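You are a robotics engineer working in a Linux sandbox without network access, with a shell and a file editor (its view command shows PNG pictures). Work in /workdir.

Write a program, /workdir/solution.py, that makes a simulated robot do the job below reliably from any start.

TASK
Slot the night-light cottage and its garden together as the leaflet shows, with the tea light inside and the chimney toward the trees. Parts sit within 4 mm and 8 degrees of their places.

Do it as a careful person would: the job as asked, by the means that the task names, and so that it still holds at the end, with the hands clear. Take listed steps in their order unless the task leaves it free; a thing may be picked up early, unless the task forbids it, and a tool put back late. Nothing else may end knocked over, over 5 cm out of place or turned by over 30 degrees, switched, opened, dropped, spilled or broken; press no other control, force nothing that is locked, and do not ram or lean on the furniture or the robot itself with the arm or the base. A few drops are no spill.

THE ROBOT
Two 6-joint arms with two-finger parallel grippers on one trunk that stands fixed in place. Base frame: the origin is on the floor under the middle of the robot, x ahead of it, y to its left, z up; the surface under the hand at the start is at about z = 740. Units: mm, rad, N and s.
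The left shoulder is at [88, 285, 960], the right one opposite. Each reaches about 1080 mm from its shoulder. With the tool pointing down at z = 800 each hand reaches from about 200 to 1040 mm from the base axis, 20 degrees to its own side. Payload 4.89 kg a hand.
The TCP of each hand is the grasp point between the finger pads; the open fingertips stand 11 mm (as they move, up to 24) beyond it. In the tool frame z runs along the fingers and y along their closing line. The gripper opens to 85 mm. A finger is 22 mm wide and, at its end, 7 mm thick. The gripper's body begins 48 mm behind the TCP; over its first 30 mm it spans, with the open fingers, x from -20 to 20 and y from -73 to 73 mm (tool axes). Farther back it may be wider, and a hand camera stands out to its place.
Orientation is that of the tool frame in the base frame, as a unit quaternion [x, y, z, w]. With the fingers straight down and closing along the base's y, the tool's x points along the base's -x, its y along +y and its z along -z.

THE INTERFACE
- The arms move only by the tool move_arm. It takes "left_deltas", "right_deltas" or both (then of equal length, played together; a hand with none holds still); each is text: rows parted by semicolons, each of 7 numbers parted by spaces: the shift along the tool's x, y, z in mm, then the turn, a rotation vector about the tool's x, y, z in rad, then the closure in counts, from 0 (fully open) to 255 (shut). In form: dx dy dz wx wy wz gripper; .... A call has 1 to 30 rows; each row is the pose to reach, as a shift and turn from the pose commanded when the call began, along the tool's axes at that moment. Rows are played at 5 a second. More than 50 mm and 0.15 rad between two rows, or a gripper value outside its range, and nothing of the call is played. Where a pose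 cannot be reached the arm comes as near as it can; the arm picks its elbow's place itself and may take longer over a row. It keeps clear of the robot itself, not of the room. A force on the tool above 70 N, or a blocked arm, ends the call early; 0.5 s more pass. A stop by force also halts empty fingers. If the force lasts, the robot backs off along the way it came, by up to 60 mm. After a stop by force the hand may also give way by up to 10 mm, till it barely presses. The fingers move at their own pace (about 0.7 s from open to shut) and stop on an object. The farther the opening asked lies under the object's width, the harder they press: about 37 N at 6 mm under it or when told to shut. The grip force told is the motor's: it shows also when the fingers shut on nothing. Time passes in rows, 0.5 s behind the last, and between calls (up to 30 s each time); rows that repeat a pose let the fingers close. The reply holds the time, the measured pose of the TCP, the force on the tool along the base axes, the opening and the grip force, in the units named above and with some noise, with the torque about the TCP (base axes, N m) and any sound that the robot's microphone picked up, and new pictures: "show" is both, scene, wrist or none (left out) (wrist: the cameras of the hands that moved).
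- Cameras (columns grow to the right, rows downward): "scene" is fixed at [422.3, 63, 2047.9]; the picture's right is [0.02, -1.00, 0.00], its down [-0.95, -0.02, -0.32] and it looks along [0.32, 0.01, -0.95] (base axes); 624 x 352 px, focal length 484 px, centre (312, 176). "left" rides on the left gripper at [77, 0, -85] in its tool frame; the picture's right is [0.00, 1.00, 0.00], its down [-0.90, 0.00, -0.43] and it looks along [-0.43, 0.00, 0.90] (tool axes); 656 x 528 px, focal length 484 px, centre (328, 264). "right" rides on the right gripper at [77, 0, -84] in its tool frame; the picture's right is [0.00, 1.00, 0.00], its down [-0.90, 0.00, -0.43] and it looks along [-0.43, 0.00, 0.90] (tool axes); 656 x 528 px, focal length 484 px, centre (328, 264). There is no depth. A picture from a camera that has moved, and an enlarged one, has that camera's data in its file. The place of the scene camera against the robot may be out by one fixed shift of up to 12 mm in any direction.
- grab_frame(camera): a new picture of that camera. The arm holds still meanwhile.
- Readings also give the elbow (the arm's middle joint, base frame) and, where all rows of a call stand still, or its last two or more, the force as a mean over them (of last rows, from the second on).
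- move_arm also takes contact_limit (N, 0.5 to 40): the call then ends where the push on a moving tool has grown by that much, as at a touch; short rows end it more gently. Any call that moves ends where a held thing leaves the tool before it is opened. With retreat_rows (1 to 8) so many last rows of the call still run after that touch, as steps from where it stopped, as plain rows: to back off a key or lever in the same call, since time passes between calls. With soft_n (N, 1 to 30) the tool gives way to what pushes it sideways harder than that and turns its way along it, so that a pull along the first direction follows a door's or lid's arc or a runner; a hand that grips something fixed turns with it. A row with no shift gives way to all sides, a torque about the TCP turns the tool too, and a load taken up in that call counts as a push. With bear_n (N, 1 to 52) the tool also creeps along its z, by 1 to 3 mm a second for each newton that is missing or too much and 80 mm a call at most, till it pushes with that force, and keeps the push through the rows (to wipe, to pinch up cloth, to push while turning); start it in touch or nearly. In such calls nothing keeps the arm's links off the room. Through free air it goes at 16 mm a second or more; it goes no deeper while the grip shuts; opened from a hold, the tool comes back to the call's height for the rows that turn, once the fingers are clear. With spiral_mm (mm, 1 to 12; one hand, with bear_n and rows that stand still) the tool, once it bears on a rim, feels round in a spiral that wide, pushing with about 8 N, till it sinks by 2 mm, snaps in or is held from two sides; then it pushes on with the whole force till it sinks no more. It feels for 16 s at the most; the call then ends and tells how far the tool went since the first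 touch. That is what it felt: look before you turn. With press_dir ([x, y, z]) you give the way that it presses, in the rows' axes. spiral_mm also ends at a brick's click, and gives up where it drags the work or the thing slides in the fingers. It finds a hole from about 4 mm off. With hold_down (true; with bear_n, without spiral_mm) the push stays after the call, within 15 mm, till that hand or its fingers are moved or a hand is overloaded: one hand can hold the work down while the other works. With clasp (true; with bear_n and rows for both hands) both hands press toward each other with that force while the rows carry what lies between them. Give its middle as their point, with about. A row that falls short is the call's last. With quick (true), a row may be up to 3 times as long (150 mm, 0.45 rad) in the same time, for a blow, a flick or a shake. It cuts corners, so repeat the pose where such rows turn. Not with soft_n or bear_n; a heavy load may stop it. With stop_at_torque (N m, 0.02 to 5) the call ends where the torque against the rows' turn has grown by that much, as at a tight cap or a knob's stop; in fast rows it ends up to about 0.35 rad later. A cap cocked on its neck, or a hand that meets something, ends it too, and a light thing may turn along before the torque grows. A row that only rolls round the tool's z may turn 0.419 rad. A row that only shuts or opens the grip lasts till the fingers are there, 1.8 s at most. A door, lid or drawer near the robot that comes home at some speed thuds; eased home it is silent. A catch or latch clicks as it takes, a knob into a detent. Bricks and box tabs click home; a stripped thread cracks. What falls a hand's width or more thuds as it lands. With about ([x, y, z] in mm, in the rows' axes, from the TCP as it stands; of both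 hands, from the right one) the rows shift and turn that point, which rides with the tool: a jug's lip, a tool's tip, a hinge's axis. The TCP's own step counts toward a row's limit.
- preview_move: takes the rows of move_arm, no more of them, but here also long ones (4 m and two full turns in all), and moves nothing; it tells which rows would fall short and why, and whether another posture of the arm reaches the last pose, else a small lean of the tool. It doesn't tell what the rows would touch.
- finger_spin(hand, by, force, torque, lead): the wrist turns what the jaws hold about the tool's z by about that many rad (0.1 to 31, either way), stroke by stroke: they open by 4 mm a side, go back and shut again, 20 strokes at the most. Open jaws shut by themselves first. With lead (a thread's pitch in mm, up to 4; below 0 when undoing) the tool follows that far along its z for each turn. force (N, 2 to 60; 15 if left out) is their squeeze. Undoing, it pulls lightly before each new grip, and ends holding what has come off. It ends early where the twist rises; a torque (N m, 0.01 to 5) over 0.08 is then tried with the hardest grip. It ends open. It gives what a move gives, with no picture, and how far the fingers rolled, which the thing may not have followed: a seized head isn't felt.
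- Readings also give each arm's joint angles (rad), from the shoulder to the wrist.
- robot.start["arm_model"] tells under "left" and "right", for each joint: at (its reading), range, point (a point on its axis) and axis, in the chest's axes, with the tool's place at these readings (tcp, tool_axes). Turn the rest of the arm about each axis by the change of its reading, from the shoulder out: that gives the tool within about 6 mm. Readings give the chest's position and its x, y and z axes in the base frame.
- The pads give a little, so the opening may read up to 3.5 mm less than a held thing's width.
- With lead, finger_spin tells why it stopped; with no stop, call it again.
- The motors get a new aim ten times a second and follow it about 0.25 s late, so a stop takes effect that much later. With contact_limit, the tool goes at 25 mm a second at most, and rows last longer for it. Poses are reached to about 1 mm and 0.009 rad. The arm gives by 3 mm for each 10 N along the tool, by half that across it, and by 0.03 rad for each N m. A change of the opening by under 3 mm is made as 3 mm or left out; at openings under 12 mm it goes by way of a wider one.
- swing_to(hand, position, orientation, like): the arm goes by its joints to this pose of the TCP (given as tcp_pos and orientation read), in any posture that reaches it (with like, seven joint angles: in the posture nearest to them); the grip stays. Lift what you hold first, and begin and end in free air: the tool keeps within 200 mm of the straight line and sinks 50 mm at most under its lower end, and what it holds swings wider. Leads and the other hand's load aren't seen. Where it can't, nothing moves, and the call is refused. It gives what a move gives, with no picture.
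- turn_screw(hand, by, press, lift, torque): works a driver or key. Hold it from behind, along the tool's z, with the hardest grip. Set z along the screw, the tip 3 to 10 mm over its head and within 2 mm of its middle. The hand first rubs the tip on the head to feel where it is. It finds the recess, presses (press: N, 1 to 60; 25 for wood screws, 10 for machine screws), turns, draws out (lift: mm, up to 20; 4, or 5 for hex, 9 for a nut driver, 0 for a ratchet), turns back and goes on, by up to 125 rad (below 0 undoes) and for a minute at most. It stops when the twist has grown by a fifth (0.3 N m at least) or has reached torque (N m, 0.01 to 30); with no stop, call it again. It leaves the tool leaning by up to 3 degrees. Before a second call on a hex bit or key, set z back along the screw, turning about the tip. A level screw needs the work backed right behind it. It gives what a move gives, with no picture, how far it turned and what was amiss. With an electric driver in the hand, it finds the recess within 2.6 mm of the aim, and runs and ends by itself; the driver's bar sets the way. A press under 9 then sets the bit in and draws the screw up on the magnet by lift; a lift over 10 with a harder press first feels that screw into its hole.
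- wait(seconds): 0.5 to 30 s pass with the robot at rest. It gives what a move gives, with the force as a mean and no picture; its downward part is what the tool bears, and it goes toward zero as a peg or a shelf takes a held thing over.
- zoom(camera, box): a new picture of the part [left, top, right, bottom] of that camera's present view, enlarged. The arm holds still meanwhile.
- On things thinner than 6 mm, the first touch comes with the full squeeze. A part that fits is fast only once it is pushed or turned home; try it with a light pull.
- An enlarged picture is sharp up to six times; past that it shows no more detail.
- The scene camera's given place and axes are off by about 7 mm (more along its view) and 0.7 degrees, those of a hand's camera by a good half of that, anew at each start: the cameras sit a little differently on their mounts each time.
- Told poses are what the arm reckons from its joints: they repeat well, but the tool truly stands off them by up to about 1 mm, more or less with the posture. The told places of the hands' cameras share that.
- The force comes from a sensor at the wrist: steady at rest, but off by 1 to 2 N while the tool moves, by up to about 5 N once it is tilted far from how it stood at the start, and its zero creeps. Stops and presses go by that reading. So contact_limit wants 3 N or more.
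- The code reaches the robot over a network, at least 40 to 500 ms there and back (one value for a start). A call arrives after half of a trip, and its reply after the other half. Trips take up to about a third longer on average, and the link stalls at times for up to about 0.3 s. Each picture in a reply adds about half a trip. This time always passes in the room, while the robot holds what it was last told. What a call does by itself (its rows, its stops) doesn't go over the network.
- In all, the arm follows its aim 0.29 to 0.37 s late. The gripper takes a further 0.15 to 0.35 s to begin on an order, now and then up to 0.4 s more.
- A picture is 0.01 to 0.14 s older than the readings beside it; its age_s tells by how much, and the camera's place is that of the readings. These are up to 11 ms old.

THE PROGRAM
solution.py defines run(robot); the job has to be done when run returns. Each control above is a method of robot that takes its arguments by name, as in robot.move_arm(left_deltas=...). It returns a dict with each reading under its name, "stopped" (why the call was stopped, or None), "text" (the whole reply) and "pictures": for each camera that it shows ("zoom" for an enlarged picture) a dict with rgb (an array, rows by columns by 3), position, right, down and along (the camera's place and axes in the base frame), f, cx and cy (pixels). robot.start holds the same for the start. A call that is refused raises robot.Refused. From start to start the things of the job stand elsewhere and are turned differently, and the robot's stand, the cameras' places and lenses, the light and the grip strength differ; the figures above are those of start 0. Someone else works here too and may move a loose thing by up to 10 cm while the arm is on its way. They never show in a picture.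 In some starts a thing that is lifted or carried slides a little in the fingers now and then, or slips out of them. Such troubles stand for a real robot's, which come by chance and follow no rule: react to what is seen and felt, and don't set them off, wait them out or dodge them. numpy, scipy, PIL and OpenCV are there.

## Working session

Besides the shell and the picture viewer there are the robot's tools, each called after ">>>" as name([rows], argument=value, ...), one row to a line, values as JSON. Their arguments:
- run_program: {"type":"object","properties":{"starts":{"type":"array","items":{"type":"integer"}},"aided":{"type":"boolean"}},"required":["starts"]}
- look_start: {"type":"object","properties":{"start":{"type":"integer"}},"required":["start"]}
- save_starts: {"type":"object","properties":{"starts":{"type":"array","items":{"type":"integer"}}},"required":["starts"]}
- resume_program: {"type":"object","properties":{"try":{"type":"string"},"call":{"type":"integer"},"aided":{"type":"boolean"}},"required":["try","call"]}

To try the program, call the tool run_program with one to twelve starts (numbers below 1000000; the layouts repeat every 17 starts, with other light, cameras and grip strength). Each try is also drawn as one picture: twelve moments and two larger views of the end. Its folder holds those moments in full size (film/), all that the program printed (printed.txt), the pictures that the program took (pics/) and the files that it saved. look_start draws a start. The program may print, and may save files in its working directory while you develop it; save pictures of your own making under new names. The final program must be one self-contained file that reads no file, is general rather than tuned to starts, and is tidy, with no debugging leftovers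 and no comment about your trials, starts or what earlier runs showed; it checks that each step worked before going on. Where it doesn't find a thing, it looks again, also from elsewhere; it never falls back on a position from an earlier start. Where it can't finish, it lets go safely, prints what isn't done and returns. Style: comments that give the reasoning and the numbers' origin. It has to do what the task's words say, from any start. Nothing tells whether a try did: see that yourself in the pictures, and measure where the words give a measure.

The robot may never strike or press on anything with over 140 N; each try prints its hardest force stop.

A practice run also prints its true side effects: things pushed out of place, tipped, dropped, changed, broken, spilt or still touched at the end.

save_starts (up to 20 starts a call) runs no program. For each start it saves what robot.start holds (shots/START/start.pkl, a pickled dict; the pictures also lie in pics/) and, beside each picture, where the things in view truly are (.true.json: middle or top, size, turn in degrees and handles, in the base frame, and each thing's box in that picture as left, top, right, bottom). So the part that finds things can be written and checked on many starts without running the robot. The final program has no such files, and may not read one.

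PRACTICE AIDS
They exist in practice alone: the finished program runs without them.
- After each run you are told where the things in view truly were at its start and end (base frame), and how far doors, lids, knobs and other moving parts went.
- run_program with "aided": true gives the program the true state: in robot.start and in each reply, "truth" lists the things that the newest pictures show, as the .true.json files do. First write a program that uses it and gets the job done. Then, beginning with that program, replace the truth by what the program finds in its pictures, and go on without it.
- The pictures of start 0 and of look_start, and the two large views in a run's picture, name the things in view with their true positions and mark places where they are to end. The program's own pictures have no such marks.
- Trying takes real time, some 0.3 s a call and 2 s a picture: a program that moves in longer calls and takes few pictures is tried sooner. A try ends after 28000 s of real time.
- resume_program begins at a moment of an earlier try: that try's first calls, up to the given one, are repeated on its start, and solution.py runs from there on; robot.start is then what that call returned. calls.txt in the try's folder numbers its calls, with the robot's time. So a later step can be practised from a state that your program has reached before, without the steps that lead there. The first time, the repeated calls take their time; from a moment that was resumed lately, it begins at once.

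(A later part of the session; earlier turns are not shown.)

>>> run_program(starts=[115,116,132,123,124,125,126,127,128,129,130,131])

```text
start 115: the program ran to its end; ended at 1462 s after 587 calls; force stops 0; side effects: none; picture: runs/023_start115/film.png
truly, at the start (base frame, mm): cottage garden base middle [760.0, 78.0, 748.0], turned -82.0 degrees; battery tea light middle [792.0, -105.0, 772.0], turned -51.0 degrees; cottage door wall middle [862.0, 330.0, 778.0], turned -104.0 degrees; cottage window wall middle [901.0, 321.0, 778.0], turned -104.0 degrees; pink cottage gable middle [940.0, 311.0, 786.0], turned -104.0 degrees; pink cottage gable middle [979.0, 301.0, 786.0], turned -104.0 degrees; red cottage roof middle [725.0, 321.0, 771.0], turned 5.0 degrees; grey chimney middle [816.0, -292.0, 762.0], turned 61.0 degrees; green tree stem middle [943.0, -141.0, 781.0], turned -88.0 degrees; green tree crown middle [946.0, -225.0, 789.0], turned -88.0 degrees; teal tree stem middle [906.0, -226.0, 772.0], turned -88.0 degrees; teal tree crown middle [903.0, -142.0, 779.0], turned -88.0 degrees; white picket fence middle [823.0, -141.0, 762.0], turned -88.0 degrees; white picket fence middle [826.0, -231.0, 762.0], turned -88.0 degrees; white picket fence middle [865.0, -185.0, 762.0], turned -88.0 degrees; red toadstool middle [931.0, -16.0, 757.0], turned -77.0 degrees
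truly, at the end (base frame, mm): cottage garden base middle [760.0, 79.0, 748.0], turned -82.0 degrees; cottage door wall middle [751.0, 123.0, 779.0], turned 98.0 degrees; cottage window wall middle [807.0, 131.0, 779.0], turned 98.0 degrees; pink cottage gable middle [773.0, 171.0, 797.0], turned -172.0 degrees; pink cottage gable middle [785.0, 83.0, 797.0], turned -172.0 degrees; red cottage roof middle [779.0, 126.0, 831.0], turned -82.0 degrees; grey chimney middle [783.0, 100.0, 861.0], turned 98.0 degrees; green tree stem middle [809.0, 11.0, 782.0], turned -82.0 degrees; green tree crown middle [809.0, 11.0, 801.0], turned -172.0 degrees; teal tree stem middle [751.0, 0.0, 773.0], turned -81.0 degrees; teal tree crown middle [751.0, 0.0, 791.0], turned -172.0 degrees; white picket fence middle [684.0, 154.0, 763.0], turned -82.0 degrees; white picket fence middle [696.0, 73.0, 763.0], turned -81.0 degrees; white picket fence middle [708.0, -6.0, 763.0], turned -82.0 degrees; red toadstool middle [730.0, 48.0, 762.0], turned 114.0 degrees; red toadstool middle [710.0, 174.0, 762.0], turned 90.0 degrees
toadstool 2: the toadstool slipped out of the fingers
fence 1: the fence slipped out of the fingers
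fence 1: the fence slipped out of the fingers
Done: all parts were seen in their places.

start 116: the program ran to its end; ended at 1641 s after 553 calls; force stops 0; side effects: none; picture: runs/023_start116/film.png
truly, at the start (base frame, mm): cottage garden base middle [842.0, 24.0, 748.0], turned -101.0 degrees; battery tea light middle [888.0, 66.0, 773.0], turned -52.0 degrees; cottage door wall middle [839.0, 251.0, 778.0], turned -87.0 degrees; cottage window wall middle [879.0, 253.0, 778.0], turned -87.0 degrees; pink cottage gable middle [919.0, 255.0, 786.0], turned -87.0 degrees; pink cottage gable middle [959.0, 257.0, 786.0], turned -87.0 degrees; red cottage roof middle [703.0, 335.0, 771.0], turned 57.0 degrees; grey chimney middle [983.0, -89.0, 762.0], turned -5.0 degrees; green tree stem middle [948.0, -209.0, 781.0], turned -76.0 degrees; green tree crown middle [969.0, -291.0, 789.0], turned -76.0 degrees; teal tree stem middle [930.0, -300.0, 772.0], turned -76.0 degrees; teal tree crown middle [909.0, -219.0, 779.0], turned -76.0 degrees; white picket fence middle [831.0, -236.0, 762.0], turned -76.0 degrees; white picket fence middle [853.0, -323.0, 762.0], turned -76.0 degrees; white picket fence middle [881.0, -269.0, 762.0], turned -76.0 degrees; red toadstool middle [706.0, 5.0, 757.0], turned 49.0 degrees
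truly, at the end (base frame, mm): cottage garden base middle [815.0, 3.0, 748.0], turned -103.0 degrees; cottage door wall middle [824.0, 48.0, 779.0], turned -103.0 degrees; cottage window wall middle [878.0, 35.0, 779.0], turned -103.0 degrees; pink cottage gable middle [861.0, 85.0, 797.0], turned -13.0 degrees; pink cottage gable middle [840.0, -1.0, 797.0], turned -13.0 degrees; red cottage roof middle [851.0, 42.0, 831.0], turned -104.0 degrees; grey chimney middle [844.0, 16.0, 862.0], turned 77.0 degrees; green tree stem middle [836.0, -78.0, 782.0], turned 77.0 degrees; green tree crown middle [836.0, -78.0, 801.0], turned -13.0 degrees; teal tree stem middle [779.0, -66.0, 773.0], turned 77.0 degrees; teal tree crown middle [779.0, -66.0, 791.0], turned -13.0 degrees; white picket fence middle [772.0, 101.0, 763.0], turned 77.0 degrees; white picket fence middle [754.0, 22.0, 763.0], turned 77.0 degrees; white picket fence middle [736.0, -56.0, 763.0], turned 77.0 degrees; red toadstool middle [776.0, -14.0, 762.0], turned 140.0 degrees; red toadstool middle [803.0, 110.0, 762.0], turned 10.0 degrees
tea light: it can not be fitted in as it is held
toadstool 2: the toadstool is no longer where it was
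Done: all parts were seen in their places.

start 132: the program ran to its end; ended at 1241 s after 496 calls; force stops 0; side effects: none; picture: runs/023_start132/film.png
truly, at the start (base frame, mm): cottage garden base middle [760.0, 78.0, 748.0], turned -82.0 degrees; battery tea light middle [792.0, -105.0, 772.0], turned -51.0 degrees; cottage door wall middle [862.0, 330.0, 778.0], turned -104.0 degrees; cottage window wall middle [901.0, 321.0, 778.0], turned -104.0 degrees; pink cottage gable middle [940.0, 311.0, 786.0], turned -104.0 degrees; pink cottage gable middle [979.0, 301.0, 786.0], turned -104.0 degrees; red cottage roof middle [725.0, 321.0, 771.0], turned 5.0 degrees; grey chimney middle [816.0, -292.0, 762.0], turned 61.0 degrees; green tree stem middle [943.0, -141.0, 781.0], turned -88.0 degrees; green tree crown middle [946.0, -225.0, 789.0], turned -88.0 degrees; teal tree stem middle [906.0, -226.0, 772.0], turned -88.0 degrees; teal tree crown middle [903.0, -142.0, 779.0], turned -88.0 degrees; white picket fence middle [823.0, -141.0, 762.0], turned -88.0 degrees; white picket fence middle [826.0, -231.0, 762.0], turned -88.0 degrees; white picket fence middle [865.0, -185.0, 762.0], turned -88.0 degrees; red toadstool middle [931.0, -16.0, 757.0], turned -77.0 degrees
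truly, at the end (base frame, mm): cottage garden base middle [760.0, 78.0, 748.0], turned -82.0 degrees; cottage door wall middle [752.0, 122.0, 779.0], turned 98.0 degrees; cottage window wall middle [807.0, 130.0, 779.0], turned 98.0 degrees; pink cottage gable middle [773.0, 170.0, 797.0], turned -172.0 degrees; pink cottage gable middle [786.0, 83.0, 797.0], turned -172.0 degrees; red cottage roof middle [780.0, 126.0, 831.0], turned -82.0 degrees; grey chimney middle [783.0, 100.0, 861.0], turned 99.0 degrees; green tree stem middle [808.0, 11.0, 782.0], turned -82.0 degrees; green tree crown middle [809.0, 11.0, 801.0], turned -172.0 degrees; teal tree stem middle [751.0, 0.0, 773.0], turned -82.0 degrees; teal tree crown middle [751.0, 0.0, 791.0], turned -172.0 degrees; white picket fence middle [684.0, 154.0, 763.0], turned -81.0 degrees; white picket fence middle [696.0, 73.0, 763.0], turned -82.0 degrees; white picket fence middle [707.0, -6.0, 763.0], turned -82.0 degrees; red toadstool middle [730.0, 48.0, 762.0], turned -89.0 degrees; red toadstool middle [709.0, 174.0, 762.0], turned 88.0 degrees
Done: all parts were seen in their places.

start 123: the program ran to its end; ended at 2077 s after 813 calls; force stops 0; side effects: none; picture: runs/023_start123/film.png
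truly, at the start (base frame, mm): cottage garden base middle [806.0, 32.0, 748.0], turned -166.0 degrees; battery tea light middle [775.0, 88.0, 773.0], turned -155.0 degrees; cottage door wall middle [853.0, 276.0, 778.0], turned -84.0 degrees; cottage window wall middle [892.0, 281.0, 778.0], turned -84.0 degrees; pink cottage gable middle [932.0, 285.0, 786.0], turned -84.0 degrees; pink cottage gable middle [972.0, 289.0, 786.0], turned -84.0 degrees; red cottage roof middle [725.0, 280.0, 771.0], turned -13.0 degrees; grey chimney middle [803.0, -270.0, 762.0], turned -122.0 degrees; green tree stem middle [984.0, -181.0, 781.0], turned -89.0 degrees; green tree crown middle [985.0, -265.0, 789.0], turned -89.0 degrees; teal tree stem middle [945.0, -266.0, 772.0], turned -89.0 degrees; teal tree crown middle [944.0, -182.0, 779.0], turned -89.0 degrees; white picket fence middle [864.0, -180.0, 762.0], turned -89.0 degrees; white picket fence middle [865.0, -270.0, 762.0], turned -89.0 degrees; white picket fence middle [904.0, -224.0, 762.0], turned -89.0 degrees; red toadstool middle [729.0, -355.0, 757.0], turned 100.0 degrees
truly, at the end (base frame, mm): cottage garden base middle [800.0, 8.0, 748.0], turned -162.0 degrees; cottage door wall middle [842.0, 25.0, 779.0], turned 18.0 degrees; cottage window wall middle [859.0, -29.0, 779.0], turned 18.0 degrees; pink cottage gable middle [892.0, 12.0, 797.0], turned -72.0 degrees; pink cottage gable middle [809.0, -16.0, 797.0], turned -72.0 degrees; red cottage roof middle [850.0, -2.0, 831.0], turned -162.0 degrees; grey chimney middle [825.0, -10.0, 861.0], turned -162.0 degrees; green tree stem middle [741.0, -51.0, 782.0], turned -162.0 degrees; green tree crown middle [741.0, -51.0, 801.0], turned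 -72.0 degrees; teal tree stem middle [722.0, 4.0, 773.0], turned -162.0 degrees; teal tree crown middle [722.0, 4.0, 791.0], turned -72.0 degrees; white picket fence middle [784.0, 71.0, 763.0], turned -162.0 degrees; white picket fence middle [862.0, 96.0, 763.0], turned -162.0 degrees; white picket fence middle [707.0, 45.0, 763.0], turned -162.0 degrees; red toadstool middle [765.0, 32.0, 762.0], turned 73.0 degrees; red toadstool middle [886.0, 75.0, 762.0], turned -31.0 degrees
green stem: the green stem slipped out of the fingers
fence 1: the fence slipped out of the fingers
fence 1: the fence was not found
fence 1: the fence was not found
fence 1: the fence was not found
fence 1: the fence slipped out of the fingers
Done: all parts were seen in their places.

start 124: the program ran to its end; ended at 1380 s after 502 calls; force stops 0; side effects: none; picture: runs/023_start124/film.png
truly, at the start (base frame, mm): cottage garden base middle [730.0, -45.0, 748.0], turned -92.0 degrees; battery tea light middle [946.0, 1.0, 757.0], turned 115.0 degrees; cottage door wall middle [823.0, 217.0, 778.0], turned -98.0 degrees; cottage window wall middle [862.0, 212.0, 778.0], turned -98.0 degrees; pink cottage gable middle [902.0, 206.0, 786.0], turned -98.0 degrees; pink cottage gable middle [942.0, 201.0, 786.0], turned -98.0 degrees; red cottage roof middle [700.0, 155.0, 771.0], turned -9.0 degrees; grey chimney middle [944.0, -51.0, 762.0], turned -150.0 degrees; green tree stem middle [938.0, -270.0, 781.0], turned -91.0 degrees; green tree crown middle [936.0, -354.0, 789.0], turned -91.0 degrees; teal tree stem middle [896.0, -354.0, 772.0], turned -91.0 degrees; teal tree crown middle [898.0, -270.0, 779.0], turned -91.0 degrees; white picket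 fence middle [818.0, -265.0, 762.0], turned -91.0 degrees; white picket fence middle [816.0, -355.0, 762.0], turned -91.0 degrees; white picket fence middle [857.0, -311.0, 762.0], turned -91.0 degrees; red toadstool middle [885.0, -23.0, 757.0], turned -136.0 degrees
truly, at the end (base frame, mm): cottage garden base middle [730.0, -44.0, 748.0], turned -92.0 degrees; cottage door wall middle [730.0, 1.0, 779.0], turned 88.0 degrees; cottage window wall middle [786.0, -1.0, 779.0], turned 88.0 degrees; pink cottage gable middle [757.0, -44.0, 797.0], turned 178.0 degrees; red cottage roof middle [758.0, 0.0, 831.0], turned -92.0 degrees; grey chimney middle [757.0, -27.0, 861.0], turned -92.0 degrees; green tree stem middle [766.0, -119.0, 782.0], turned -92.0 degrees; green tree crown middle [766.0, -119.0, 801.0], turned -1.0 degrees; teal tree stem middle [708.0, -119.0, 773.0], turned -92.0 degrees; teal tree crown middle [708.0, -119.0, 791.0], turned 178.0 degrees; white picket fence middle [666.0, -38.0, 763.0], turned -92.0 degrees; white picket fence middle [669.0, 43.0, 763.0], turned 88.0 degrees; white picket fence middle [664.0, -118.0, 763.0], turned 88.0 degrees; red toadstool middle [698.0, 59.0, 762.0], turned -108.0 degrees; red toadstool middle [695.0, -69.0, 762.0], turned 77.0 degrees; small parts block middle [738.0, -288.0, 747.0], turned -90.0 degrees
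Done: all parts were seen in their places.

start 125: the program ran to its end; ended at 1321 s after 510 calls; force stops 0; side effects: none; picture: runs/023_start125/film.png
truly, at the start (base frame, mm): cottage garden base middle [870.0, 7.0, 748.0], turned -81.0 degrees; battery tea light middle [903.0, -38.0, 773.0], turned -172.0 degrees; cottage door wall middle [857.0, 247.0, 778.0], turned -83.0 degrees; cottage window wall middle [897.0, 252.0, 778.0], turned -83.0 degrees; pink cottage gable middle [937.0, 256.0, 786.0], turned -83.0 degrees; pink cottage gable middle [976.0, 261.0, 786.0], turned -83.0 degrees; red cottage roof middle [705.0, 295.0, 771.0], turned 31.0 degrees; grey chimney middle [696.0, -384.0, 750.0], turned -12.0 degrees; green tree stem middle [978.0, -240.0, 781.0], turned -102.0 degrees; green tree crown middle [961.0, -322.0, 789.0], turned -102.0 degrees; teal tree stem middle [921.0, -314.0, 772.0], turned -102.0 degrees; teal tree crown middle [938.0, -232.0, 779.0], turned -102.0 degrees; white picket fence middle [861.0, -212.0, 762.0], turned -102.0 degrees; white picket fence middle [842.0, -301.0, 762.0], turned -102.0 degrees; white picket fence middle [891.0, -265.0, 762.0], turned -102.0 degrees; red toadstool middle [739.0, 157.0, 757.0], turned -106.0 degrees
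truly, at the end (base frame, mm): cottage garden base middle [815.0, -22.0, 748.0], turned -82.0 degrees; cottage door wall middle [806.0, 22.0, 779.0], turned -82.0 degrees; cottage window wall middle [861.0, 30.0, 779.0], turned -82.0 degrees; pink cottage gable middle [840.0, -18.0, 797.0], turned 8.0 degrees; red cottage roof middle [833.0, 25.0, 831.0], turned -82.0 degrees; grey chimney middle [837.0, 0.0, 861.0], turned 98.0 degrees; green tree stem middle [863.0, -90.0, 782.0], turned -82.0 degrees; green tree crown middle [862.0, -89.0, 801.0], turned -172.0 degrees; teal tree stem middle [806.0, -100.0, 773.0], turned -82.0 degrees; teal tree crown middle [805.0, -101.0, 791.0], turned -172.0 degrees; white picket fence middle [751.0, -27.0, 763.0], turned -81.0 degrees; white picket fence middle [739.0, 54.0, 763.0], turned -82.0 degrees; white picket fence middle [762.0, -106.0, 763.0], turned -82.0 degrees; red toadstool middle [784.0, -53.0, 762.0], turned -50.0 degrees; red toadstool middle [764.0, 74.0, 762.0], turned 92.0 degrees; small parts block middle [698.0, -251.0, 747.0], turned -80.0 degrees
Done: all parts were seen in their places.

start 126: the program ran to its end; ended at 1205 s after 514 calls; force stops 0; side effects: none; picture: runs/023_start126/film.png
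truly, at the start (base frame, mm): cottage garden base middle [914.0, -12.0, 748.0], turned -88.0 degrees; battery tea light middle [850.0, 127.0, 757.0], turned -146.0 degrees; cottage door wall middle [829.0, 269.0, 778.0], turned -93.0 degrees; cottage window wall middle [869.0, 267.0, 778.0], turned -93.0 degrees; pink cottage gable middle [909.0, 265.0, 786.0], turned -93.0 degrees; pink cottage gable middle [949.0, 263.0, 786.0], turned -93.0 degrees; red cottage roof middle [703.0, 273.0, 771.0], turned -118.0 degrees; grey chimney middle [635.0, -71.0, 762.0], turned 49.0 degrees; green tree stem middle [945.0, -243.0, 781.0], turned -94.0 degrees; green tree crown middle [939.0, -327.0, 789.0], turned -94.0 degrees; teal tree stem middle [899.0, -324.0, 772.0], turned -94.0 degrees; teal tree crown middle [905.0, -240.0, 779.0], turned -94.0 degrees; white picket fence middle [826.0, -231.0, 762.0], turned -94.0 degrees; white picket fence middle [819.0, -321.0, 762.0], turned -94.0 degrees; white picket fence middle [862.0, -279.0, 762.0], turned -94.0 degrees; red toadstool middle [673.0, 58.0, 757.0], turned -9.0 degrees
truly, at the end (base frame, mm): cottage garden base middle [804.0, -6.0, 748.0], turned -80.0 degrees; battery tea light middle [821.0, 43.0, 768.0], turned -84.0 degrees; cottage door wall middle [794.0, 38.0, 779.0], turned 100.0 degrees; cottage window wall middle [849.0, 48.0, 779.0], turned 100.0 degrees; pink cottage gable middle [813.0, 86.0, 797.0], turned -170.0 degrees; pink cottage gable middle [829.0, 0.0, 797.0], turned -170.0 degrees; red cottage roof middle [821.0, 43.0, 831.0], turned -80.0 degrees; grey chimney middle [826.0, 17.0, 861.0], turned 101.0 degrees; green tree stem middle [854.0, -72.0, 782.0], turned -79.0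 degrees; green tree crown middle [854.0, -71.0, 801.0], turned -169.0 degrees; teal tree stem middle [797.0, -84.0, 773.0], turned 100.0 degrees; teal tree crown middle [797.0, -84.0, 791.0], turned -171.0 degrees; white picket fence middle [740.0, -13.0, 763.0], turned -80.0 degrees; white picket fence middle [725.0, 68.0, 763.0], turned -80.0 degrees; white picket fence middle [754.0, -92.0, 763.0], turned -80.0 degrees; red toadstool middle [775.0, -38.0, 762.0], turned 23.0 degrees
Done: all parts were seen in their places.

start 127: the program ran to its end; ended at 1198 s after 505 calls; force stops 0; side effects: none; picture: runs/023_start127/film.png
truly, at the start (base frame, mm): cottage garden base middle [749.0, -11.0, 748.0], turned -11.0 degrees; battery tea light middle [622.0, 79.0, 764.0], turned -17.0 degrees; cottage door wall middle [841.0, 202.0, 778.0], turned -77.0 degrees; cottage window wall middle [880.0, 211.0, 778.0], turned -77.0 degrees; pink cottage gable middle [919.0, 220.0, 786.0], turned -77.0 degrees; pink cottage gable middle [958.0, 229.0, 786.0], turned -77.0 degrees; red cottage roof middle [711.0, 253.0, 771.0], turned 101.0 degrees; grey chimney middle [904.0, -57.0, 762.0], turned -177.0 degrees; green tree stem middle [984.0, -184.0, 781.0], turned -95.0 degrees; green tree crown middle [977.0, -268.0, 789.0], turned -95.0 degrees; teal tree stem middle [937.0, -264.0, 772.0], turned -95.0 degrees; teal tree crown middle [944.0, -181.0, 779.0], turned -95.0 degrees; white picket fence middle [865.0, -171.0, 762.0], turned -95.0 degrees; white picket fence middle [857.0, -260.0, 762.0], turned -95.0 degrees; white picket fence middle [901.0, -219.0, 762.0], turned -95.0 degrees; red toadstool middle [647.0, -300.0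, 757.0], turned 0.0 degrees
truly, at the end (base frame, mm): cottage garden base middle [749.0, -11.0, 748.0], turned -11.0 degrees; cottage door wall middle [705.0, -5.0, 779.0], turned -10.0 degrees; cottage window wall middle [715.0, 50.0, 779.0], turned -11.0 degrees; pink cottage gable middle [667.0, 31.0, 797.0], turned -100.0 degrees; pink cottage gable middle [753.0, 15.0, 797.0], turned -101.0 degrees; red cottage roof middle [710.0, 23.0, 831.0], turned -10.0 degrees; grey chimney middle [735.0, 18.0, 861.0], turned 170.0 degrees; green tree stem middle [828.0, 13.0, 782.0], turned -11.0 degrees; green tree crown middle [828.0, 13.0, 801.0], turned -101.0 degrees; teal tree stem middle [820.0, -45.0, 773.0], turned 170.0 degrees; teal tree crown middle [820.0, -45.0, 791.0], turned -100.0 degrees; white picket fence middle [653.0, -58.0, 763.0], turned 169.0 degrees; white picket fence middle [733.0, -73.0, 763.0], turned -10.0 degrees; white picket fence middle [812.0, -88.0, 763.0], turned -11.0 degrees; red toadstool middle [642.0, -28.0, 762.0], turned 61.0 degrees; red toadstool middle [768.0, -50.0, 762.0], turned -74.0 degrees
Done: all parts were seen in their places.

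start 128: the program ran to its end; ended at 1482 s after 547 calls; force stops 0; side effects: none; picture: runs/023_start128/film.png
truly, at the start (base frame, mm): cottage garden base middle [867.0, 18.0, 748.0], turned -105.0 degrees; battery tea light middle [696.0, -64.0, 757.0], turned -87.0 degrees; cottage door wall middle [868.0, 260.0, 778.0], turned -79.0 degrees; cottage window wall middle [908.0, 268.0, 778.0], turned -79.0 degrees; pink cottage gable middle [947.0, 276.0, 786.0], turned -79.0 degrees; pink cottage gable middle [986.0, 284.0, 786.0], turned -79.0 degrees; red cottage roof middle [738.0, 316.0, 771.0], turned 119.0 degrees; grey chimney middle [970.0, -368.0, 762.0], turned 74.0 degrees; green tree stem middle [954.0, -198.0, 781.0], turned -84.0 degrees; green tree crown middle [963.0, -282.0, 789.0], turned -84.0 degrees; teal tree stem middle [924.0, -286.0, 772.0], turned -84.0 degrees; teal tree crown middle [915.0, -203.0, 779.0], turned -84.0 degrees; white picket fence middle [835.0, -208.0, 762.0], turned -84.0 degrees; white picket fence middle [844.0, -298.0, 762.0], turned -84.0 degrees; white picket fence middle [879.0, -249.0, 762.0], turned -84.0 degrees; red toadstool middle [753.0, -403.0, 757.0], turned 94.0 degrees
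truly, at the end (base frame, mm): cottage garden base middle [797.0, -1.0, 748.0], turned -96.0 degrees; cottage door wall middle [800.0, 43.0, 779.0], turned -96.0 degrees; cottage window wall middle [855.0, 37.0, 779.0], turned -96.0 degrees; pink cottage gable middle [833.0, 84.0, 797.0], turned -6.0 degrees; pink cottage gable middle [823.0, -3.0, 797.0], turned -6.0 degrees; red cottage roof middle [828.0, 41.0, 831.0], turned -96.0 degrees; grey chimney middle [825.0, 15.0, 861.0], turned 83.0 degrees; green tree stem middle [826.0, -79.0, 782.0], turned -96.0 degrees; green tree crown middle [826.0, -79.0, 801.0], turned -6.0 degrees; teal tree stem middle [768.0, -74.0, 773.0], turned 83.0 degrees; teal tree crown middle [768.0, -74.0, 791.0], turned -7.0 degrees; white picket fence middle [743.0, 92.0, 763.0], turned 84.0 degrees; white picket fence middle [734.0, 10.0, 763.0], turned 84.0 degrees; white picket fence middle [725.0, -70.0, 763.0], turned 84.0 degrees; red toadstool middle [760.0, -23.0, 762.0], turned 145.0 degrees; red toadstool middle [772.0, 104.0, 762.0], turned 6.0 degrees
Done: all parts were seen in their places.

start 129: the program ran to its end; ended at 1267 s after 541 calls; force stops 0; side effects: none; picture: runs/023_start129/film.png
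truly, at the start (base frame, mm): cottage garden base middle [765.0, -100.0, 748.0], turned 168.0 degrees; battery tea light middle [663.0, -16.0, 773.0], turned -161.0 degrees; cottage door wall middle [856.0, 148.0, 778.0], turned -89.0 degrees; cottage window wall middle [896.0, 149.0, 778.0], turned -89.0 degrees; pink cottage gable middle [936.0, 150.0, 786.0], turned -89.0 degrees; pink cottage gable middle [976.0, 151.0, 786.0], turned -89.0 degrees; red cottage roof middle [731.0, 264.0, 771.0], turned -170.0 degrees; grey chimney middle [899.0, -171.0, 750.0], turned -138.0 degrees; green tree stem middle [954.0, -268.0, 781.0], turned -87.0 degrees; green tree crown middle [958.0, -352.0, 789.0], turned -87.0 degrees; teal tree stem middle [919.0, -354.0, 772.0], turned -87.0 degrees; teal tree crown middle [914.0, -271.0, 779.0], turned -87.0 degrees; white picket fence middle [834.0, -272.0, 762.0], turned -87.0 degrees; white picket fence middle [839.0, -361.0, 762.0], turned -87.0 degrees; white picket fence middle [876.0, -315.0, 762.0], turned -87.0 degrees; red toadstool middle [1049.0, -347.0, 757.0], turned -20.0 degrees
truly, at the end (base frame, mm): cottage garden base middle [765.0, -100.0, 748.0], turned 167.0 degrees; battery tea light middle [804.0, -134.0, 768.0], turned -165.0 degrees; cottage door wall middle [810.0, -107.0, 779.0], turned -13.0 degrees; cottage window wall middle [798.0, -162.0, 779.0], turned -13.0 degrees; pink cottage gable middle [761.0, -125.0, 797.0], turned -103.0 degrees; red cottage roof middle [804.0, -134.0, 831.0], turned 167.0 degrees; grey chimney middle [779.0, -129.0, 861.0], turned 167.0 degrees; green tree stem middle [685.0, -120.0, 782.0], turned -13.0 degrees; green tree crown middle [685.0, -120.0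, 801.0], turned 77.0 degrees; teal tree stem middle [696.0, -63.0, 773.0], turned -13.0 degrees; teal tree crown middle [696.0, -63.0, 791.0], turned 77.0 degrees; white picket fence middle [863.0, -56.0, 763.0], turned -13.0 degrees; white picket fence middle [783.0, -38.0, 763.0], turned -12.0 degrees; white picket fence middle [705.0, -21.0, 763.0], turned -13.0 degrees; red toadstool middle [747.0, -61.0, 762.0], turned -135.0 degrees; red toadstool middle [873.0, -87.0, 762.0], turned 68.0 degrees
Done: all parts were seen in their places.

start 130: the program ran to its end; ended at 1809 s after 592 calls; force stops 0; side effects: none; picture: runs/023_start130/film.png
truly, at the start (base frame, mm): cottage garden base middle [822.0, 9.0, 748.0], turned 46.0 degrees; battery tea light middle [712.0, -2.0, 773.0], turned 82.0 degrees; cottage door wall middle [823.0, 293.0, 778.0], turned -102.0 degrees; cottage window wall middle [863.0, 285.0, 778.0], turned -102.0 degrees; pink cottage gable middle [902.0, 277.0, 786.0], turned -102.0 degrees; pink cottage gable middle [941.0, 269.0, 786.0], turned -102.0 degrees; red cottage roof middle [696.0, 267.0, 771.0], turned 166.0 degrees; grey chimney middle [857.0, -128.0, 762.0], turned 8.0 degrees; green tree stem middle [982.0, -228.0, 781.0], turned -96.0 degrees; green tree crown middle [974.0, -312.0, 789.0], turned -96.0 degrees; teal tree stem middle [934.0, -308.0, 772.0], turned -96.0 degrees; teal tree crown middle [942.0, -224.0, 779.0], turned -96.0 degrees; white picket fence middle [863.0, -213.0, 762.0], turned -96.0 degrees; white picket fence middle [854.0, -303.0, 762.0], turned -96.0 degrees; white picket fence middle [898.0, -262.0, 762.0], turned -96.0 degrees; red toadstool middle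 [751.0, -415.0, 757.0], turned 119.0 degrees
truly, at the end (base frame, mm): cottage garden base middle [774.0, 14.0, 748.0], turned 43.0 degrees; cottage door wall middle [743.0, -18.0, 779.0], turned -137.0 degrees; cottage window wall middle [705.0, 23.0, 779.0], turned -137.0 degrees; red cottage roof middle [724.0, 2.0, 831.0], turned 43.0 degrees; grey chimney middle [743.0, 20.0, 861.0], turned 42.0 degrees; green tree stem middle [803.0, 92.0, 782.0], turned -137.0 degrees; green tree crown middle [803.0, 91.0, 801.0], turned 133.0 degrees; teal tree stem middle [843.0, 50.0, 773.0], turned -137.0 degrees; teal tree crown middle [843.0, 50.0, 791.0], turned 133.0 degrees; white picket fence middle [814.0, -37.0, 763.0], turned -137.0 degrees; white picket fence middle [754.0, -92.0, 763.0], turned 42.0 degrees; white picket fence middle [873.0, 18.0, 763.0], turned -138.0 degrees; red toadstool middle [723.0, -82.0, 762.0], turned 88.0 degrees; red toadstool middle [816.0, 6.0, 762.0], turned 5.0 degrees; small parts block middle [709.0, -234.0, 747.0], turned -90.0 degrees
teal crown: the teal crown slipped out of the fingers
toadstool 2: the toadstool is no longer where it was
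Done: all parts were seen in their places.

start 131: the program ran to its end; ended at 1538 s after 656 calls; force stops 0; side effects: none; picture: runs/023_start131/film.png
truly, at the start (base frame, mm): cottage garden base middle [874.0, 106.0, 748.0], turned -71.0 degrees; battery tea light middle [778.0, 161.0, 773.0], turned 60.0 degrees; cottage door wall middle [857.0, 358.0, 778.0], turned -84.0 degrees; cottage window wall middle [897.0, 362.0, 778.0], turned -84.0 degrees; pink cottage gable middle [937.0, 366.0, 786.0], turned -84.0 degrees; pink cottage gable middle [977.0, 369.0, 786.0], turned -84.0 degrees; red cottage roof middle [718.0, 408.0, 771.0], turned 153.0 degrees; grey chimney middle [670.0, 6.0, 762.0], turned 84.0 degrees; green tree stem middle [981.0, -131.0, 781.0], turned -94.0 degrees; green tree crown middle [976.0, -215.0, 789.0], turned -94.0 degrees; teal tree stem middle [936.0, -213.0, 772.0], turned -94.0 degrees; teal tree crown middle [941.0, -129.0, 779.0], turned -94.0 degrees; white picket fence middle [861.0, -121.0, 762.0], turned -94.0 degrees; white picket fence middle [856.0, -211.0, 762.0], turned -94.0 degrees; white picket fence middle [898.0, -168.0, 762.0], turned -94.0 degrees; red toadstool middle [837.0, -309.0, 757.0], turned -52.0 degrees
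truly, at the end (base frame, mm): cottage garden base middle [761.0, 112.0, 748.0], turned -77.0 degrees; battery tea light middle [777.0, 162.0, 768.0], turned 62.0 degrees; cottage door wall middle [749.0, 155.0, 779.0], turned -77.0 degrees; cottage window wall middle [804.0, 167.0, 779.0], turned -77.0 degrees; pink cottage gable middle [767.0, 204.0, 797.0], turned 13.0 degrees; pink cottage gable middle [786.0, 118.0, 797.0], turned -167.0 degrees; red cottage roof middle [776.0, 161.0, 831.0], turned -77.0 degrees; grey chimney middle [782.0, 136.0, 861.0], turned 102.0 degrees; green tree stem middle [815.0, 48.0, 782.0], turned -77.0 degrees; green tree crown middle [815.0, 48.0, 801.0], turned -167.0 degrees; teal tree stem middle [759.0, 34.0, 773.0], turned -77.0 degrees; teal tree crown middle [759.0, 34.0, 791.0], turned -167.0 degrees; white picket fence middle [698.0, 101.0, 763.0], turned -78.0 degrees; white picket fence middle [680.0, 181.0, 763.0], turned -77.0 degrees; white picket fence middle [716.0, 23.0, 763.0], turned -77.0 degrees; red toadstool middle [734.0, 79.0, 762.0], turned 12.0 degrees
roof: it does not go in
roof: it does not go in
roof: it does not go in
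inner gable: it no longer sits in its place
Done: all parts were seen in their places.
```

```bash
cd /workdir && grep -n "" runs/023_start131/log.txt | sed -n '/===== .*gable/,/===== chimney/p' | cut -c1-165 | sed 's/the force on the tool changed by as much as/F/'; grep -n "" runs/023_start131/log.txt | sed -n '/INSPECT/,$p' | grep -v "seat .* True" | cut -c1-165 | head -40
```

```text
31: 319 #128 ===== outer gable
32: 332 #132 take gable slotted [934.2 364.8 786.2] tilt 0 left cost 6 tool tilt 0 w 5.0
33: 345 #138  closed 4.8 off [ 0.1 -0.4 -0.4] [0.3, -0.6, 0.3]
34: 359 #143  gauge 0.90/682 slid [-1.8  0.8  0.2 -0.1 -0.1 -0.3]
35: 362 #146  gauge 0.96/693 0.94/1832 0.88/773 0.94/1063 slid [ 0.2 -0.7  0.2  0.1 -0.1  0.4]
36: 370 #150   touch [-0.6  0.   0.2 -0.   0.1 -0.1] [0.3, 0.1, 1.0]  F  depth 56
37: 373 #154  seat outer gable True [-0.4 -0.2  0.2  0.1 -0.  -0.1] 0.93/1889
38: 373 #154 ===== inner gable
39: 387 #158 take gable slotted [974.7 368.3 786. ] tilt 0 left cost 34 tool tilt 14 w 5.0
40: 400 #164  closed 4.8 off [0.1 0.  0.2] [1.2, -0.4, 0.4]
41: 413 #169  gauge 0.85/672 slid [-0.6  0.5 -0.1  0.  -0.3 -0.3]
42: 415 #172  gauge 0.95/677 0.92/3564 0.86/562 0.89/710 slid [ 0.2  0.1  0.1  0.  -0.1  0.2]
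43: 423 #176   touch [-0.3 -0.1  0.4  0.1  0.2 -0. ] [-0.1, 0.2, 0.9]  F  depth 56
44: 427 #180  seat inner gable True [-0.   0.   0.1  0.2  0.   0.5] 0.92/3961
45: 427 #180 ===== roof
46: 446 #186 take roof resting [717.6 407.6 770.5] tilt 0 left cost 8 tool tilt 0 w 5.0
47: 464 #192  closed 4.8 off [-0.4  0.6  0.4] [-0.2, -0.3, 0.5]
48: 477 #197  gauge 0.87/1338 slid [-0.  -0.8 -0.7  0.2  0.  -0. ]
49: 480 #200  gauge 0.92/1336 0.96/2566 0.69/134 0.36/245 slid [ 0.1  0.2 -0.  -0.2  0.1  0.1]
50: 482 #203  gauge 0.94/1309 0.96/2633 0.69/134 0.64/114 slid [-0.1  0.2 -0.  -0.1 -0.1 -0. ]
51: 487 #207   touch [-0.8  0.3  3.8 -0.1  0.5  0.2] [-0.4, -0.2, 0.3] F w depth 13
52: 505 #208   spiral [-3.9 -1.9  0.6 -0.6 -0.   2.6] [0.2, -5.7, 7.3]  depth 13
53: 505 #210  gauge 0.92/1325 0.97/2873 slid [ 0.2 -0.2  0.4  0.4  0.3  0. ]
54: 507 #213  gauge 0.93/1340 0.96/2666 0.77/123 0.39/238 slid [ 0.1 -0.2 -0.1 -0.1  0.1  0. ]
55: 509 #216  gauge 0.92/1332 0.96/2620 0.74/134 0.61/100 slid [-0.5  0.3  0.  -0.  -0.1 -0.1]
56: 515 #220   touch [-0.8 -0.7  3.4 -0.3  0.3  0.1] [-0.3, -0.5, 0.1] F w depth 13
57: 532 #221   spiral [-2.3  2.   0.  -0.6  0.2  1.6] [-4.7, -1.3, 8.6]  depth 13
58: 532 #223  gauge 0.93/1330 0.97/2815 slid [-0.1  0.1  0.4  0.8  1.1  0.1]
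59: 534 #226  gauge 0.93/1300 0.97/2579 0.84/127 0.46/148 slid [-0.1  0.2 -0.1 -0.4  0.  -0.1]
60: 536 #229  gauge 0.93/1324 0.97/2556 0.75/135 0.64/100 slid [ 0.2 -0.5  0.2 -0.2 -0.2 -0. ]
61: 542 #233   touch [-0.2 -1.1  3.1 -0.4 -0.1 -0. ] [-0.8, -0.9, 1.3] F w depth 13
62: 559 #234   spiral [-3.4 -3.5  0.4 -0.3  0.8  1.2] [-0.9, -5.3, 6.9]  depth 13
63: 559 #236  gauge 0.92/1321 0.97/2882 slid [-0.   0.3  0.1  0.1 -0.   0. ]
64: 562 #237 TROUBLE in fit_in it does not go in 0.92/1321 0.97/2882 | None [4.8, 85.2]
65: 565 #241  gauge 0.90/1307 slid [-0.1 -0.1  0.3 -0.2 -0.1 -0. ]
66: 568 #244  gauge 0.92/1298 0.96/2587 0.83/135 0.65/103 slid [-0.2  0.3 -0.3 -0.1  0.1  0. ]
67: 574 #248   touch [-0.2 -0.6  3.  -0.1  0.   0. ] [0.3, -0.2, 0.4] F w depth 13
68: 591 #249   spiral [-3.  -0.1  0.8 -0.3  0.   1.9] [1.4, -1.5, 5.7]  depth 13
69: 591 #251  gauge 0.94/1318 0.96/2836 slid [-0.2 -0.3  0.2  0.3  1.  -0.2]
70: 594 #254  gauge 0.92/1321 0.95/2617 0.81/123 0.68/91 slid [ 0.2 -0.1  0.3 -0.1  0.1  0.2]
71: 595 #257  gauge 0.93/1322 0.96/2589 0.75/135 0.65/93 slid [-0.  -0.1 -0.3 -0.2  0.1  0. ]
72: 601 #261   touch [-0.3 -1.3  3.1 -0.4  0.1 -0.1] [0.1, -1.2, 0.4] F w depth 13
73: 618 #262   spiral [-3.1 -1.9  0.6 -0.5  0.1  0.9] [-0.3, -4.0, 8.2]  depth 13
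74: 618 #264  gauge 0.94/1316 0.97/2815 slid [-0.2  0.2  0.4 -0.1  0.8 -0. ]
75: 621 #267  gauge 0.93/1334 0.96/2690 0.79/121 0.66/84 slid [-0.5 -0.   0.1 -0.  -0.1 -0.1]
76: 623 #270  gauge 0.93/1327 0.96/2556 0.74/135 0.66/92 slid [ 0.2 -0.3 -0.2 -0.   0.1  0.1]
77: 628 #274   touch [ 0.   0.   4.4  0.  -0.1  0.1] [-0.3, -0.6, 0.9] F w depth 13
78: 645 #275   spiral [-2.5 -5.5  1.7 -0.3  0.8  1. ] [3.0, -5.8, 8.8]  depth 13
79: 645 #277  gauge 0.93/1335 0.96/2806 slid [-0.2  0.   0.4 -0.2  0.   0.1]
80: 648 #278 TROUBLE in fit_in it does not go in 0.93/1335 0.96/2806 | None [4.8, 85.2]
81: 653 #282  moved base [-2.7 -0.5 -0.   0.  -0.   0.1]
82: 653 #282  gauge 0.90/1242 slid [ 0.1  0.2 -0.2  0.1 -0.1 -0.1]
83: 656 #285  gauge 0.95/1239 0.96/2243 0.84/133 0.80/90 slid [-0.2  0.   0.3 -0.   0.1 -0. ]
84: 661 #289   touch [-1.2 -0.4  4.5 -0.2  0.5 -0. ] [0.3, -0.4, 0.5] F w depth 13
85: 678 #290   spiral [-4.  -2.7  1.2 -0.9  1.   1.5] [-3.6, -3.3, 8.7]  depth 13
86: 678 #292  gauge 0.95/1249 0.96/2473 slid [ 0.   0.2  0.2  0.3 -0.   0.2]
87: 681 #295  gauge 0.94/1242 0.96/2279 0.89/123 0.82/81 slid [-0.1 -0.1 -0.1 -0.  -0.  -0.1]
88: 683 #298  gauge 0.94/1244 0.97/2254 0.88/135 0.67/93 slid [ 0.3 -0.3  0.3 -0.1  0.  -0.1]
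89: 688 #302   touch [-0.4 -0.7  3.9 -0.4  0.2  0.2] [-1.0, -0.5, 0.9] F w depth 13
90: 705 #303   spiral [-0.4 -1.5  1.9  0.4  0.3  0.8] [4.4, -3.5, 7.8]  depth 13
91: 705 #305  gauge 0.95/1245 0.95/2499 slid [-0.4  0.1  0.2 -0.4  0.4  0. ]
92: 708 #308  gauge 0.95/1238 0.96/2409 0.83/115 0.78/76 slid [ 0.2  0.2 -0.1 -0.1 -0.1  0.1]
93: 710 #311  gauge 0.94/1258 0.96/2242 0.86/135 0.79/93 slid [-0.1 -0.5  0.1  0.2  0.1  0. ]
94: 715 #315   touch [ 0.4 -0.2  5.  -0.1  0.2 -0.1] [-0.6, 0.2, 0.7] F w depth 13
95: 732 #316   spiral [-2.6 -4.   1.6 -0.7  0.3  0.4] [0.9, -3.7, 8.0]  depth 13
96: 732 #318  gauge 0.94/1240 0.96/2464 slid [-0.   0.5 -0.   0.3  0.4  0. ]
97: 735 #319 TROUBLE in fit_in it does not go in 0.94/1240 0.96/2464 | None [4.8, 85.2]
98: 735 #319 SET_DOWN left
99: 766 #329 take roof resting [700.7 361.2 770.5] tilt 0 left cost 7 tool tilt 0 w 5.0
100: 783 #335  closed 4.8 off [ 0.4 -0.1  0.5] [0.1, -0.3, 1.3]
101: 795 #340  gauge 0.89/1258 slid [-0.3 -0.7 -1.1  0.  -0.2  0. ]
102: 798 #343  gauge 0.94/1259 0.96/2252 0.88/134 0.67/91 slid [ 0.2  0.1  0.2 -0.   0.1 -0. ]
103: 804 #347   touch [-0.5 -0.6  3.  -0.3  0.5  0.2] [-0.5, -0.3, 1.3] F w depth 13
104: 821 #348   spiral [-0.9  2.7  0.9 -0.3  0.5  0.5] [-1.2, -0.6, 7.1]  depth 13
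105: 821 #350  gauge 0.93/1231 0.95/2381 slid [-0.2  0.3  0.4  0.9  0.2  0. ]
106: 826 #354  seat roof True [-0.9  0.4  0.1 -0.   0.   0.2] 0.97/2518
107: 826 #354 ===== chimney
204:1465 #638 ===== inner gable
205:1486 #643  find gable True resting [-2.5  2.7  4.3] tilt 0
206:1486 #643  seat inner gable True [-0.2 -0.7  0.  -0.  -0.  -0.1] 0.27/879
207:1486 #643 INSPECT
208:1528 #655  seat door wall True [ 0.3 -0.3 -0.2 -0.  -0.  -0.2] 0.67/436 
209:1528 #655  seat roof True [-0.2 -0.5  0.  -0.   0.  -0.1] 0.88/3186
210:1528 #655  seat chimney True [ 0.1 -0.7 -0.5 -0.1 -0.  -0.4] 0.94/820 
211:1528 #655  seat teal stem True [-0.4  0.2  0.1 -0.1  0.  -0.1] 0.89/460 
212:1528 #655  seat green stem True [ 0.  -0.1  0.1 -0.1  0.1  0. ] 0.91/655 
213:1528 #655  seat teal crown True [0.  0.6 0.1 0.  0.  0.3] 0.92/665 
214:1528 #655  seat green crown True [-0.3  0.2  0.1  0.   0.1 -0.2] 0.94/976 
215:1528 #655  seat toadstool 1 True [-0.2  0.2  0.5  0.   0.   0. ] 0.92/182 
216:1528 #655  seat toadstool 2 True [0.3 0.  0.2 0.  0.  0. ] 0.89/210 
217:1528 #655  seat fence 1 True [ 0.2  0.1 -0.2  0.   0.   0.5] 0.79/1391
218:1528 #655  seat fence 2 True [ 0.2  0.3 -0.1  0.1 -0.  -0.4] 0.77/1436
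219:1528 #655  seat fence 3 True [ 0.3  0.  -0.1  0.  -0.   0. ] 0.80/1307
220:1528 #655  seat inner gable True [-0.4 -0.6  0.3 -0.5 -0.5 -0.2] 0.72/362 
221:1538 #656 END wall 2417 cpu 218
190:1426 #626 INSPECT
192:1465 #638  seat inner gable False [ 4.5 -2.3 -4.2  2.3 -3.9 -5.2] 0.44/257 
204:1465 #638 ===== inner gable
205:1486 #643  find gable True resting [-2.5  2.7  4.3] tilt 0
207:1486 #643 INSPECT
221:1538 #656 END wall 2417 cpu 218
```

```bash
cd /workdir && grep -n "" runs/023_start123/log.txt | sed -n '/===== fence 1/,/===== fence 2/p' | cut -c1-150; ls runs/023_start123/*.pkl | grep -v step | xargs -n1 basename | tr '\n' ' '
```

```text
149:1342 #530 ===== fence 1
150:1354 #534 take fence slotted [ 838.9 -282.   762.8] tilt 0 right cost 81 tool tilt 14 w 5.0
151:1369 #540  closed 4.8 off [ 0.2 -0.1  0.3] [0.5, -0.8, -0.2]
152:1372 #542 TROUBLE in play the fence slipped out of the fingers 0.98/231 | stopped in row 6 (right hand): the held thing left the tool; the command
153:1372 #542 HUNT fence
154:1394 #549  find fence False lost [0. 0. 0.] tilt 0
155:1433 #567  find fence False lost [0. 0. 0.] tilt 0
156:1474 #585  find fence False lost [0. 0. 0.] tilt 0
157:1474 #585 TROUBLE in hunt the fence was not found 0.28/795 | None [85.2, 85.2]
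158:1474 #585 HUNT fence
159:1496 #591  find fence False lost [0. 0. 0.] tilt 0
160:1535 #609  find fence False lost [0. 0. 0.] tilt 0
161:1577 #627  find fence False lost [0. 0. 0.] tilt 0
162:1577 #627 TROUBLE in hunt the fence was not found 0.28/781 | None [85.2, 85.2]
163:1577 #627 HUNT fence
164:1598 #633  find fence False lost [0. 0. 0.] tilt 0
165:1637 #651  find fence False lost [0. 0. 0.] tilt 0
166:1678 #669  moved tree rack [-0.8 -1.9  0.  -0.  -0.  -0.1]
167:1678 #669  find fence False lost [0. 0. 0.] tilt 0
168:1678 #669 TROUBLE in hunt the fence was not found 0.28/817 | None [85.2, 85.2]
169:1678 #669 HUNT fence
170:1701 #676  find fence True leaning [  -6.9   -1.7 -144.3] tilt 26
171:1715 #680 FREE_UP fence
172:1715 #680 DRAG fence
173:1731 #684   tap off [0.7 0.  5.3] lean 0 [-0.3, -0.6, 1.4] stopped in row 11 (right hand): the force on the tool change
174:1738 #685   press off [ -0.2   0.4 -30.1] lean 0 [-3.7, -1.1, 12.7] None
175:1762 #693  find fence True leaning [  8.4 -12.7  -5.6] tilt 0
176:1762 #693  moved tree rack [ 0.7  3.7 -0.  -0.  -0.  -0.5]
177:1762 #693  moved fence [-12.3   2.9  -7.   -0.6 -40.8 174.6]
178:1762 #693  dragged fence True wanted [ 0. 19.  0.] went [ 8.5  6.4 -6. ] leaning
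179:1777 #698  moved tree rack [-4.9 -0.5 -0.  -0.  -0.  -0. ]
180:1777 #698 take fence leaning [ 840.4 -277.6  763.1] tilt 0 right cost 90 tool tilt 14 w 5.0
181:1793 #704  closed 4.8 off [ 0.2 -0.5  0.4] [-0.4, -0.9, 0.5]
182:1797 #706 TROUBLE in play the fence slipped out of the fingers 0.98/152 | stopped in row 6 (right hand): the held thing left the tool; the command
183:1797 #706 HUNT fence
184:1818 #714  find fence True leaning [  -0.6   -3.5 -153.2] tilt 0
185:1832 #718 take fence leaning [ 839.5 -281.   763.2] tilt 0 right cost 81 tool tilt 14 w 5.0
186:1850 #724  closed 4.8 off [-0.3  0.2  0.4] [0.7, -1.2, 0.5]
187:1862 #729  gauge 0.35/412 slid [ 0.4  0.1 -0.5 -0.  -0.5 -0.2]
188:1869 #732  gauge 0.85/407 0.84/1882 slid [-0.3  0.2 -0.   0.1  0.3  0.2]
189:1874 #736   touch [-0.7 -0.1  8.8  0.1  0.1 -0.1] [-0.7, -1.2, 0.1]  the force on the tool changed by as much as  depth 10.5
190:1877 #737   spiral [-0.5  0.   0.  -0.2 -0.3 -0.1] [-0.8, -1.1, 0.9]  it sank and bears again, or is held from two depth 10.5
191:1877 #739  gauge 0.38/408 0.86/1572 slid [-0.4  0.  -0.  -0.1  0.2 -0.1]
192:1884 #743  seat fence 1 True [-0.1  0.2 -0.  -0.  -0.1 -0.1] 0.86/1850
193:1884 #743 ===== fence 2
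confirm_0361.pkl end_0813.pkl find_0304.pkl find_0321.pkl find_0339.pkl find_0345.pkl find_0367.pkl find_0549.pkl find_0567.pkl find_0585.pkl find_0591.pkl find_0609.pkl find_0627.pkl find_0633.pkl find_0651.pkl find_0669.pkl find_0676.pkl find_0693.pkl find_0714.pkl trouble_0295.pkl trouble_0542.pkl trouble_0585.pkl trouble_0627.pkl trouble_0669.pkl trouble_0706.pkl weak_0067.pkl weak_0494.pkl weak_0522.pkl weak_0729.pkl weak_0739.pkl weak_0758.pkl weak_0761.pkl weak_0784.pkl world_0034.pkl 
```

```bash
cd /workdir && for d in runs/02[123]_*; do echo "$(basename $d | cut -c5-) $(grep "depth 13$" $d/log.txt | head -4 | sed -E 's/^ *[0-9]+ #[0-9]+ +//; s/^(t|s)[a-z]+ \[ *([^ ]+) +([^ ]+) +([^ ]+) [^]]*\] \[[^,]*,[^,]*, ([^]]*)\].*/\1(\2 \3 \4 F\5)/' | tr '\n' ' ')"; done; sed -n '/^def leaflet_steps/,/^$/p' dev/src/g_grips.py; sed -n '/^def roof_shape/,/^$/p;/^def gable_shape/,/^$/p' dev/src/b_shapes.py
```

```text
start101 t(-0.1 -0.5 0.3 F1.3) 
start102 t(0.4 0.6 -0.4 F0.3) 
start103 t(0.4 -0. 0. F1.0) 
start104 t(-0.3 0.6 0.3 F1.3) 
start105 t(0.1 0.2 0.5 F0.2) 
start106 t(0.2 -0.3 0.3 F1.4) 
start107 t(0.1 0.8 0.1 F2.2) 
start108 t(0.1 -0.1 0.3 F0.4) 
start109 t(-0.3 0.3 0.4 F0.4) 
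start110 t(0.1 0.9 -0.2 F0.6) 
start111 t(0. 0.8 -0.1 F0.3) 
start95 t(0.1 -0. 0. F-0.4) 
start112 t(1. -0.4 0.2 F0.0) 
start113 t(0.2 -0.5 0.5 F0.5) 
start114 t(0.1 0.4 0.2 F0.5) 
start115 t(0.3 0.5 -0.1 F0.5) 
start116 t(0.2 0.7 0.6 F0.2) 
start117 t(-0.3 -0.4 0. F1.0) 
start122 t(0.4 0.4 0.2 F0.0) 
start139 t(1.2 0. 0.1 F0.8) 
start115 t(0.3 -0.1 0.2 F0.3) 
start116 t(-0.2 -0. 0.9 F0.6) 
start123 t(-0.3 0.3 -0.1 F0.4) 
start124 t(-0. 0. 0.2 F1.6) 
start125 t(0.6 0.1 -0.1 F0.6) 
start126 t(0. 0.6 0.4 F0.2) 
start127 t(-0.1 -0.4 0.8 F1.8) 
start128 t(0.2 -0.1 0.2 F0.9) 
start129 t(-0.4 -0.1 -0.5 F-0.9) 
start130 t(-0.2 -0.5 0.4 F0.1) 
start131 t(-0.8 0.3 3.8 F0.3) s(-3.9 -1.9 0.6 F7.3) t(-0.8 -0.7 3.4 F0.1) s(-2.3 2. 0. F8.6) 
start132 t(0.3 0.7 0.3 F1.0) 
def leaflet_steps():
    """The places in the leaflet's order."""
    cottage, across = shift(*COTTAGE, BASE_TOP), turn(Z, 90)
    light = Place('tea light', cottage @ shift(z=-RECESS_DEPTH), RECESS_DEPTH)
    walls = [Place(kind, cottage @ shift(0, y, -TAB), TAB) for kind, y in (('door wall', -WALL_Y), ('window wall', WALL_Y))]
    gables = [Place('gable', cottage @ shift(x) @ across, 56, walls, name)
              for x, name in ((-GABLE_X, 'outer gable'), (GABLE_X, 'inner gable'))]
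    # The ribs under the roof drop 13 mm between the gables' tips; the notch in the ridge is toward the trees.
    roof = Place('roof', cottage @ shift(z=ROOF_RISE), 13, gables + [light])
    chimney = Place('chimney', roof.T @ shift(NOTCH_X, 0, 39.7), 21.3, [roof])
    stems = [Place(colour + ' stem', shift(*spot, BASE_TOP - TAB), TAB) for colour, spot in TREES.items()]
    crowns = [Place(colour + ' crown', shift(*spot, BASE_TOP) @ across, SHAPES[stem.kind].high[2] - TAB, [stem])
              for stem, (colour, spot) in zip(stems, TREES.items())]
    garden = [Place(kind, shift(*spot, BASE_TOP - TAB), TAB, name='%s %d' % (kind, k + 1))
              for kind, spots in (('toadstool', TOADSTOOLS), ('fence', FENCES)) for k, spot in enumerate(spots)]
    return [light] + walls + gables + [roof, chimney] + stems + crowns + garden

def gable_shape():
    half = [(23, 0), (25.3, 3.4), (25.3, 28), (30.7, 28), (30.7, 3.4), (33, 0), (40, 0), (40, 49.4), (0, 83)]
    return plate(mirrored(half), 'pink', panes=[(0, 28.5)])

def roof_shape():
    shape = Shape().prism(mirrored([(0, 38.9), (46.3, 0), (49, 0), (49, 4.3), (0, 45.4)]), -62, 62, 'tile', 'tile', END_ON)
    a, b = NOTCH_X - 9.3, NOTCH_X + 9.3
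    ridge = [(-53, 43.3), (53, 43.3), (53, 61), (b + 1.2, 61), (b, 59), (b, 54.7), (a, 54.7), (a, 59), (a - 1.2, 61), (-53, 61)]
    shape.prism(ridge, -PLY / 2, PLY / 2, 'tile', 'cut', STANDING)
    for x in (-38, 38):
        shape.prism([(-15.5, 25.9), (15.5, 25.9), (0, 38.9)], x - 2.5, x + 2.5, 'rack', 'cut', END_ON)
    return shape.done()
```

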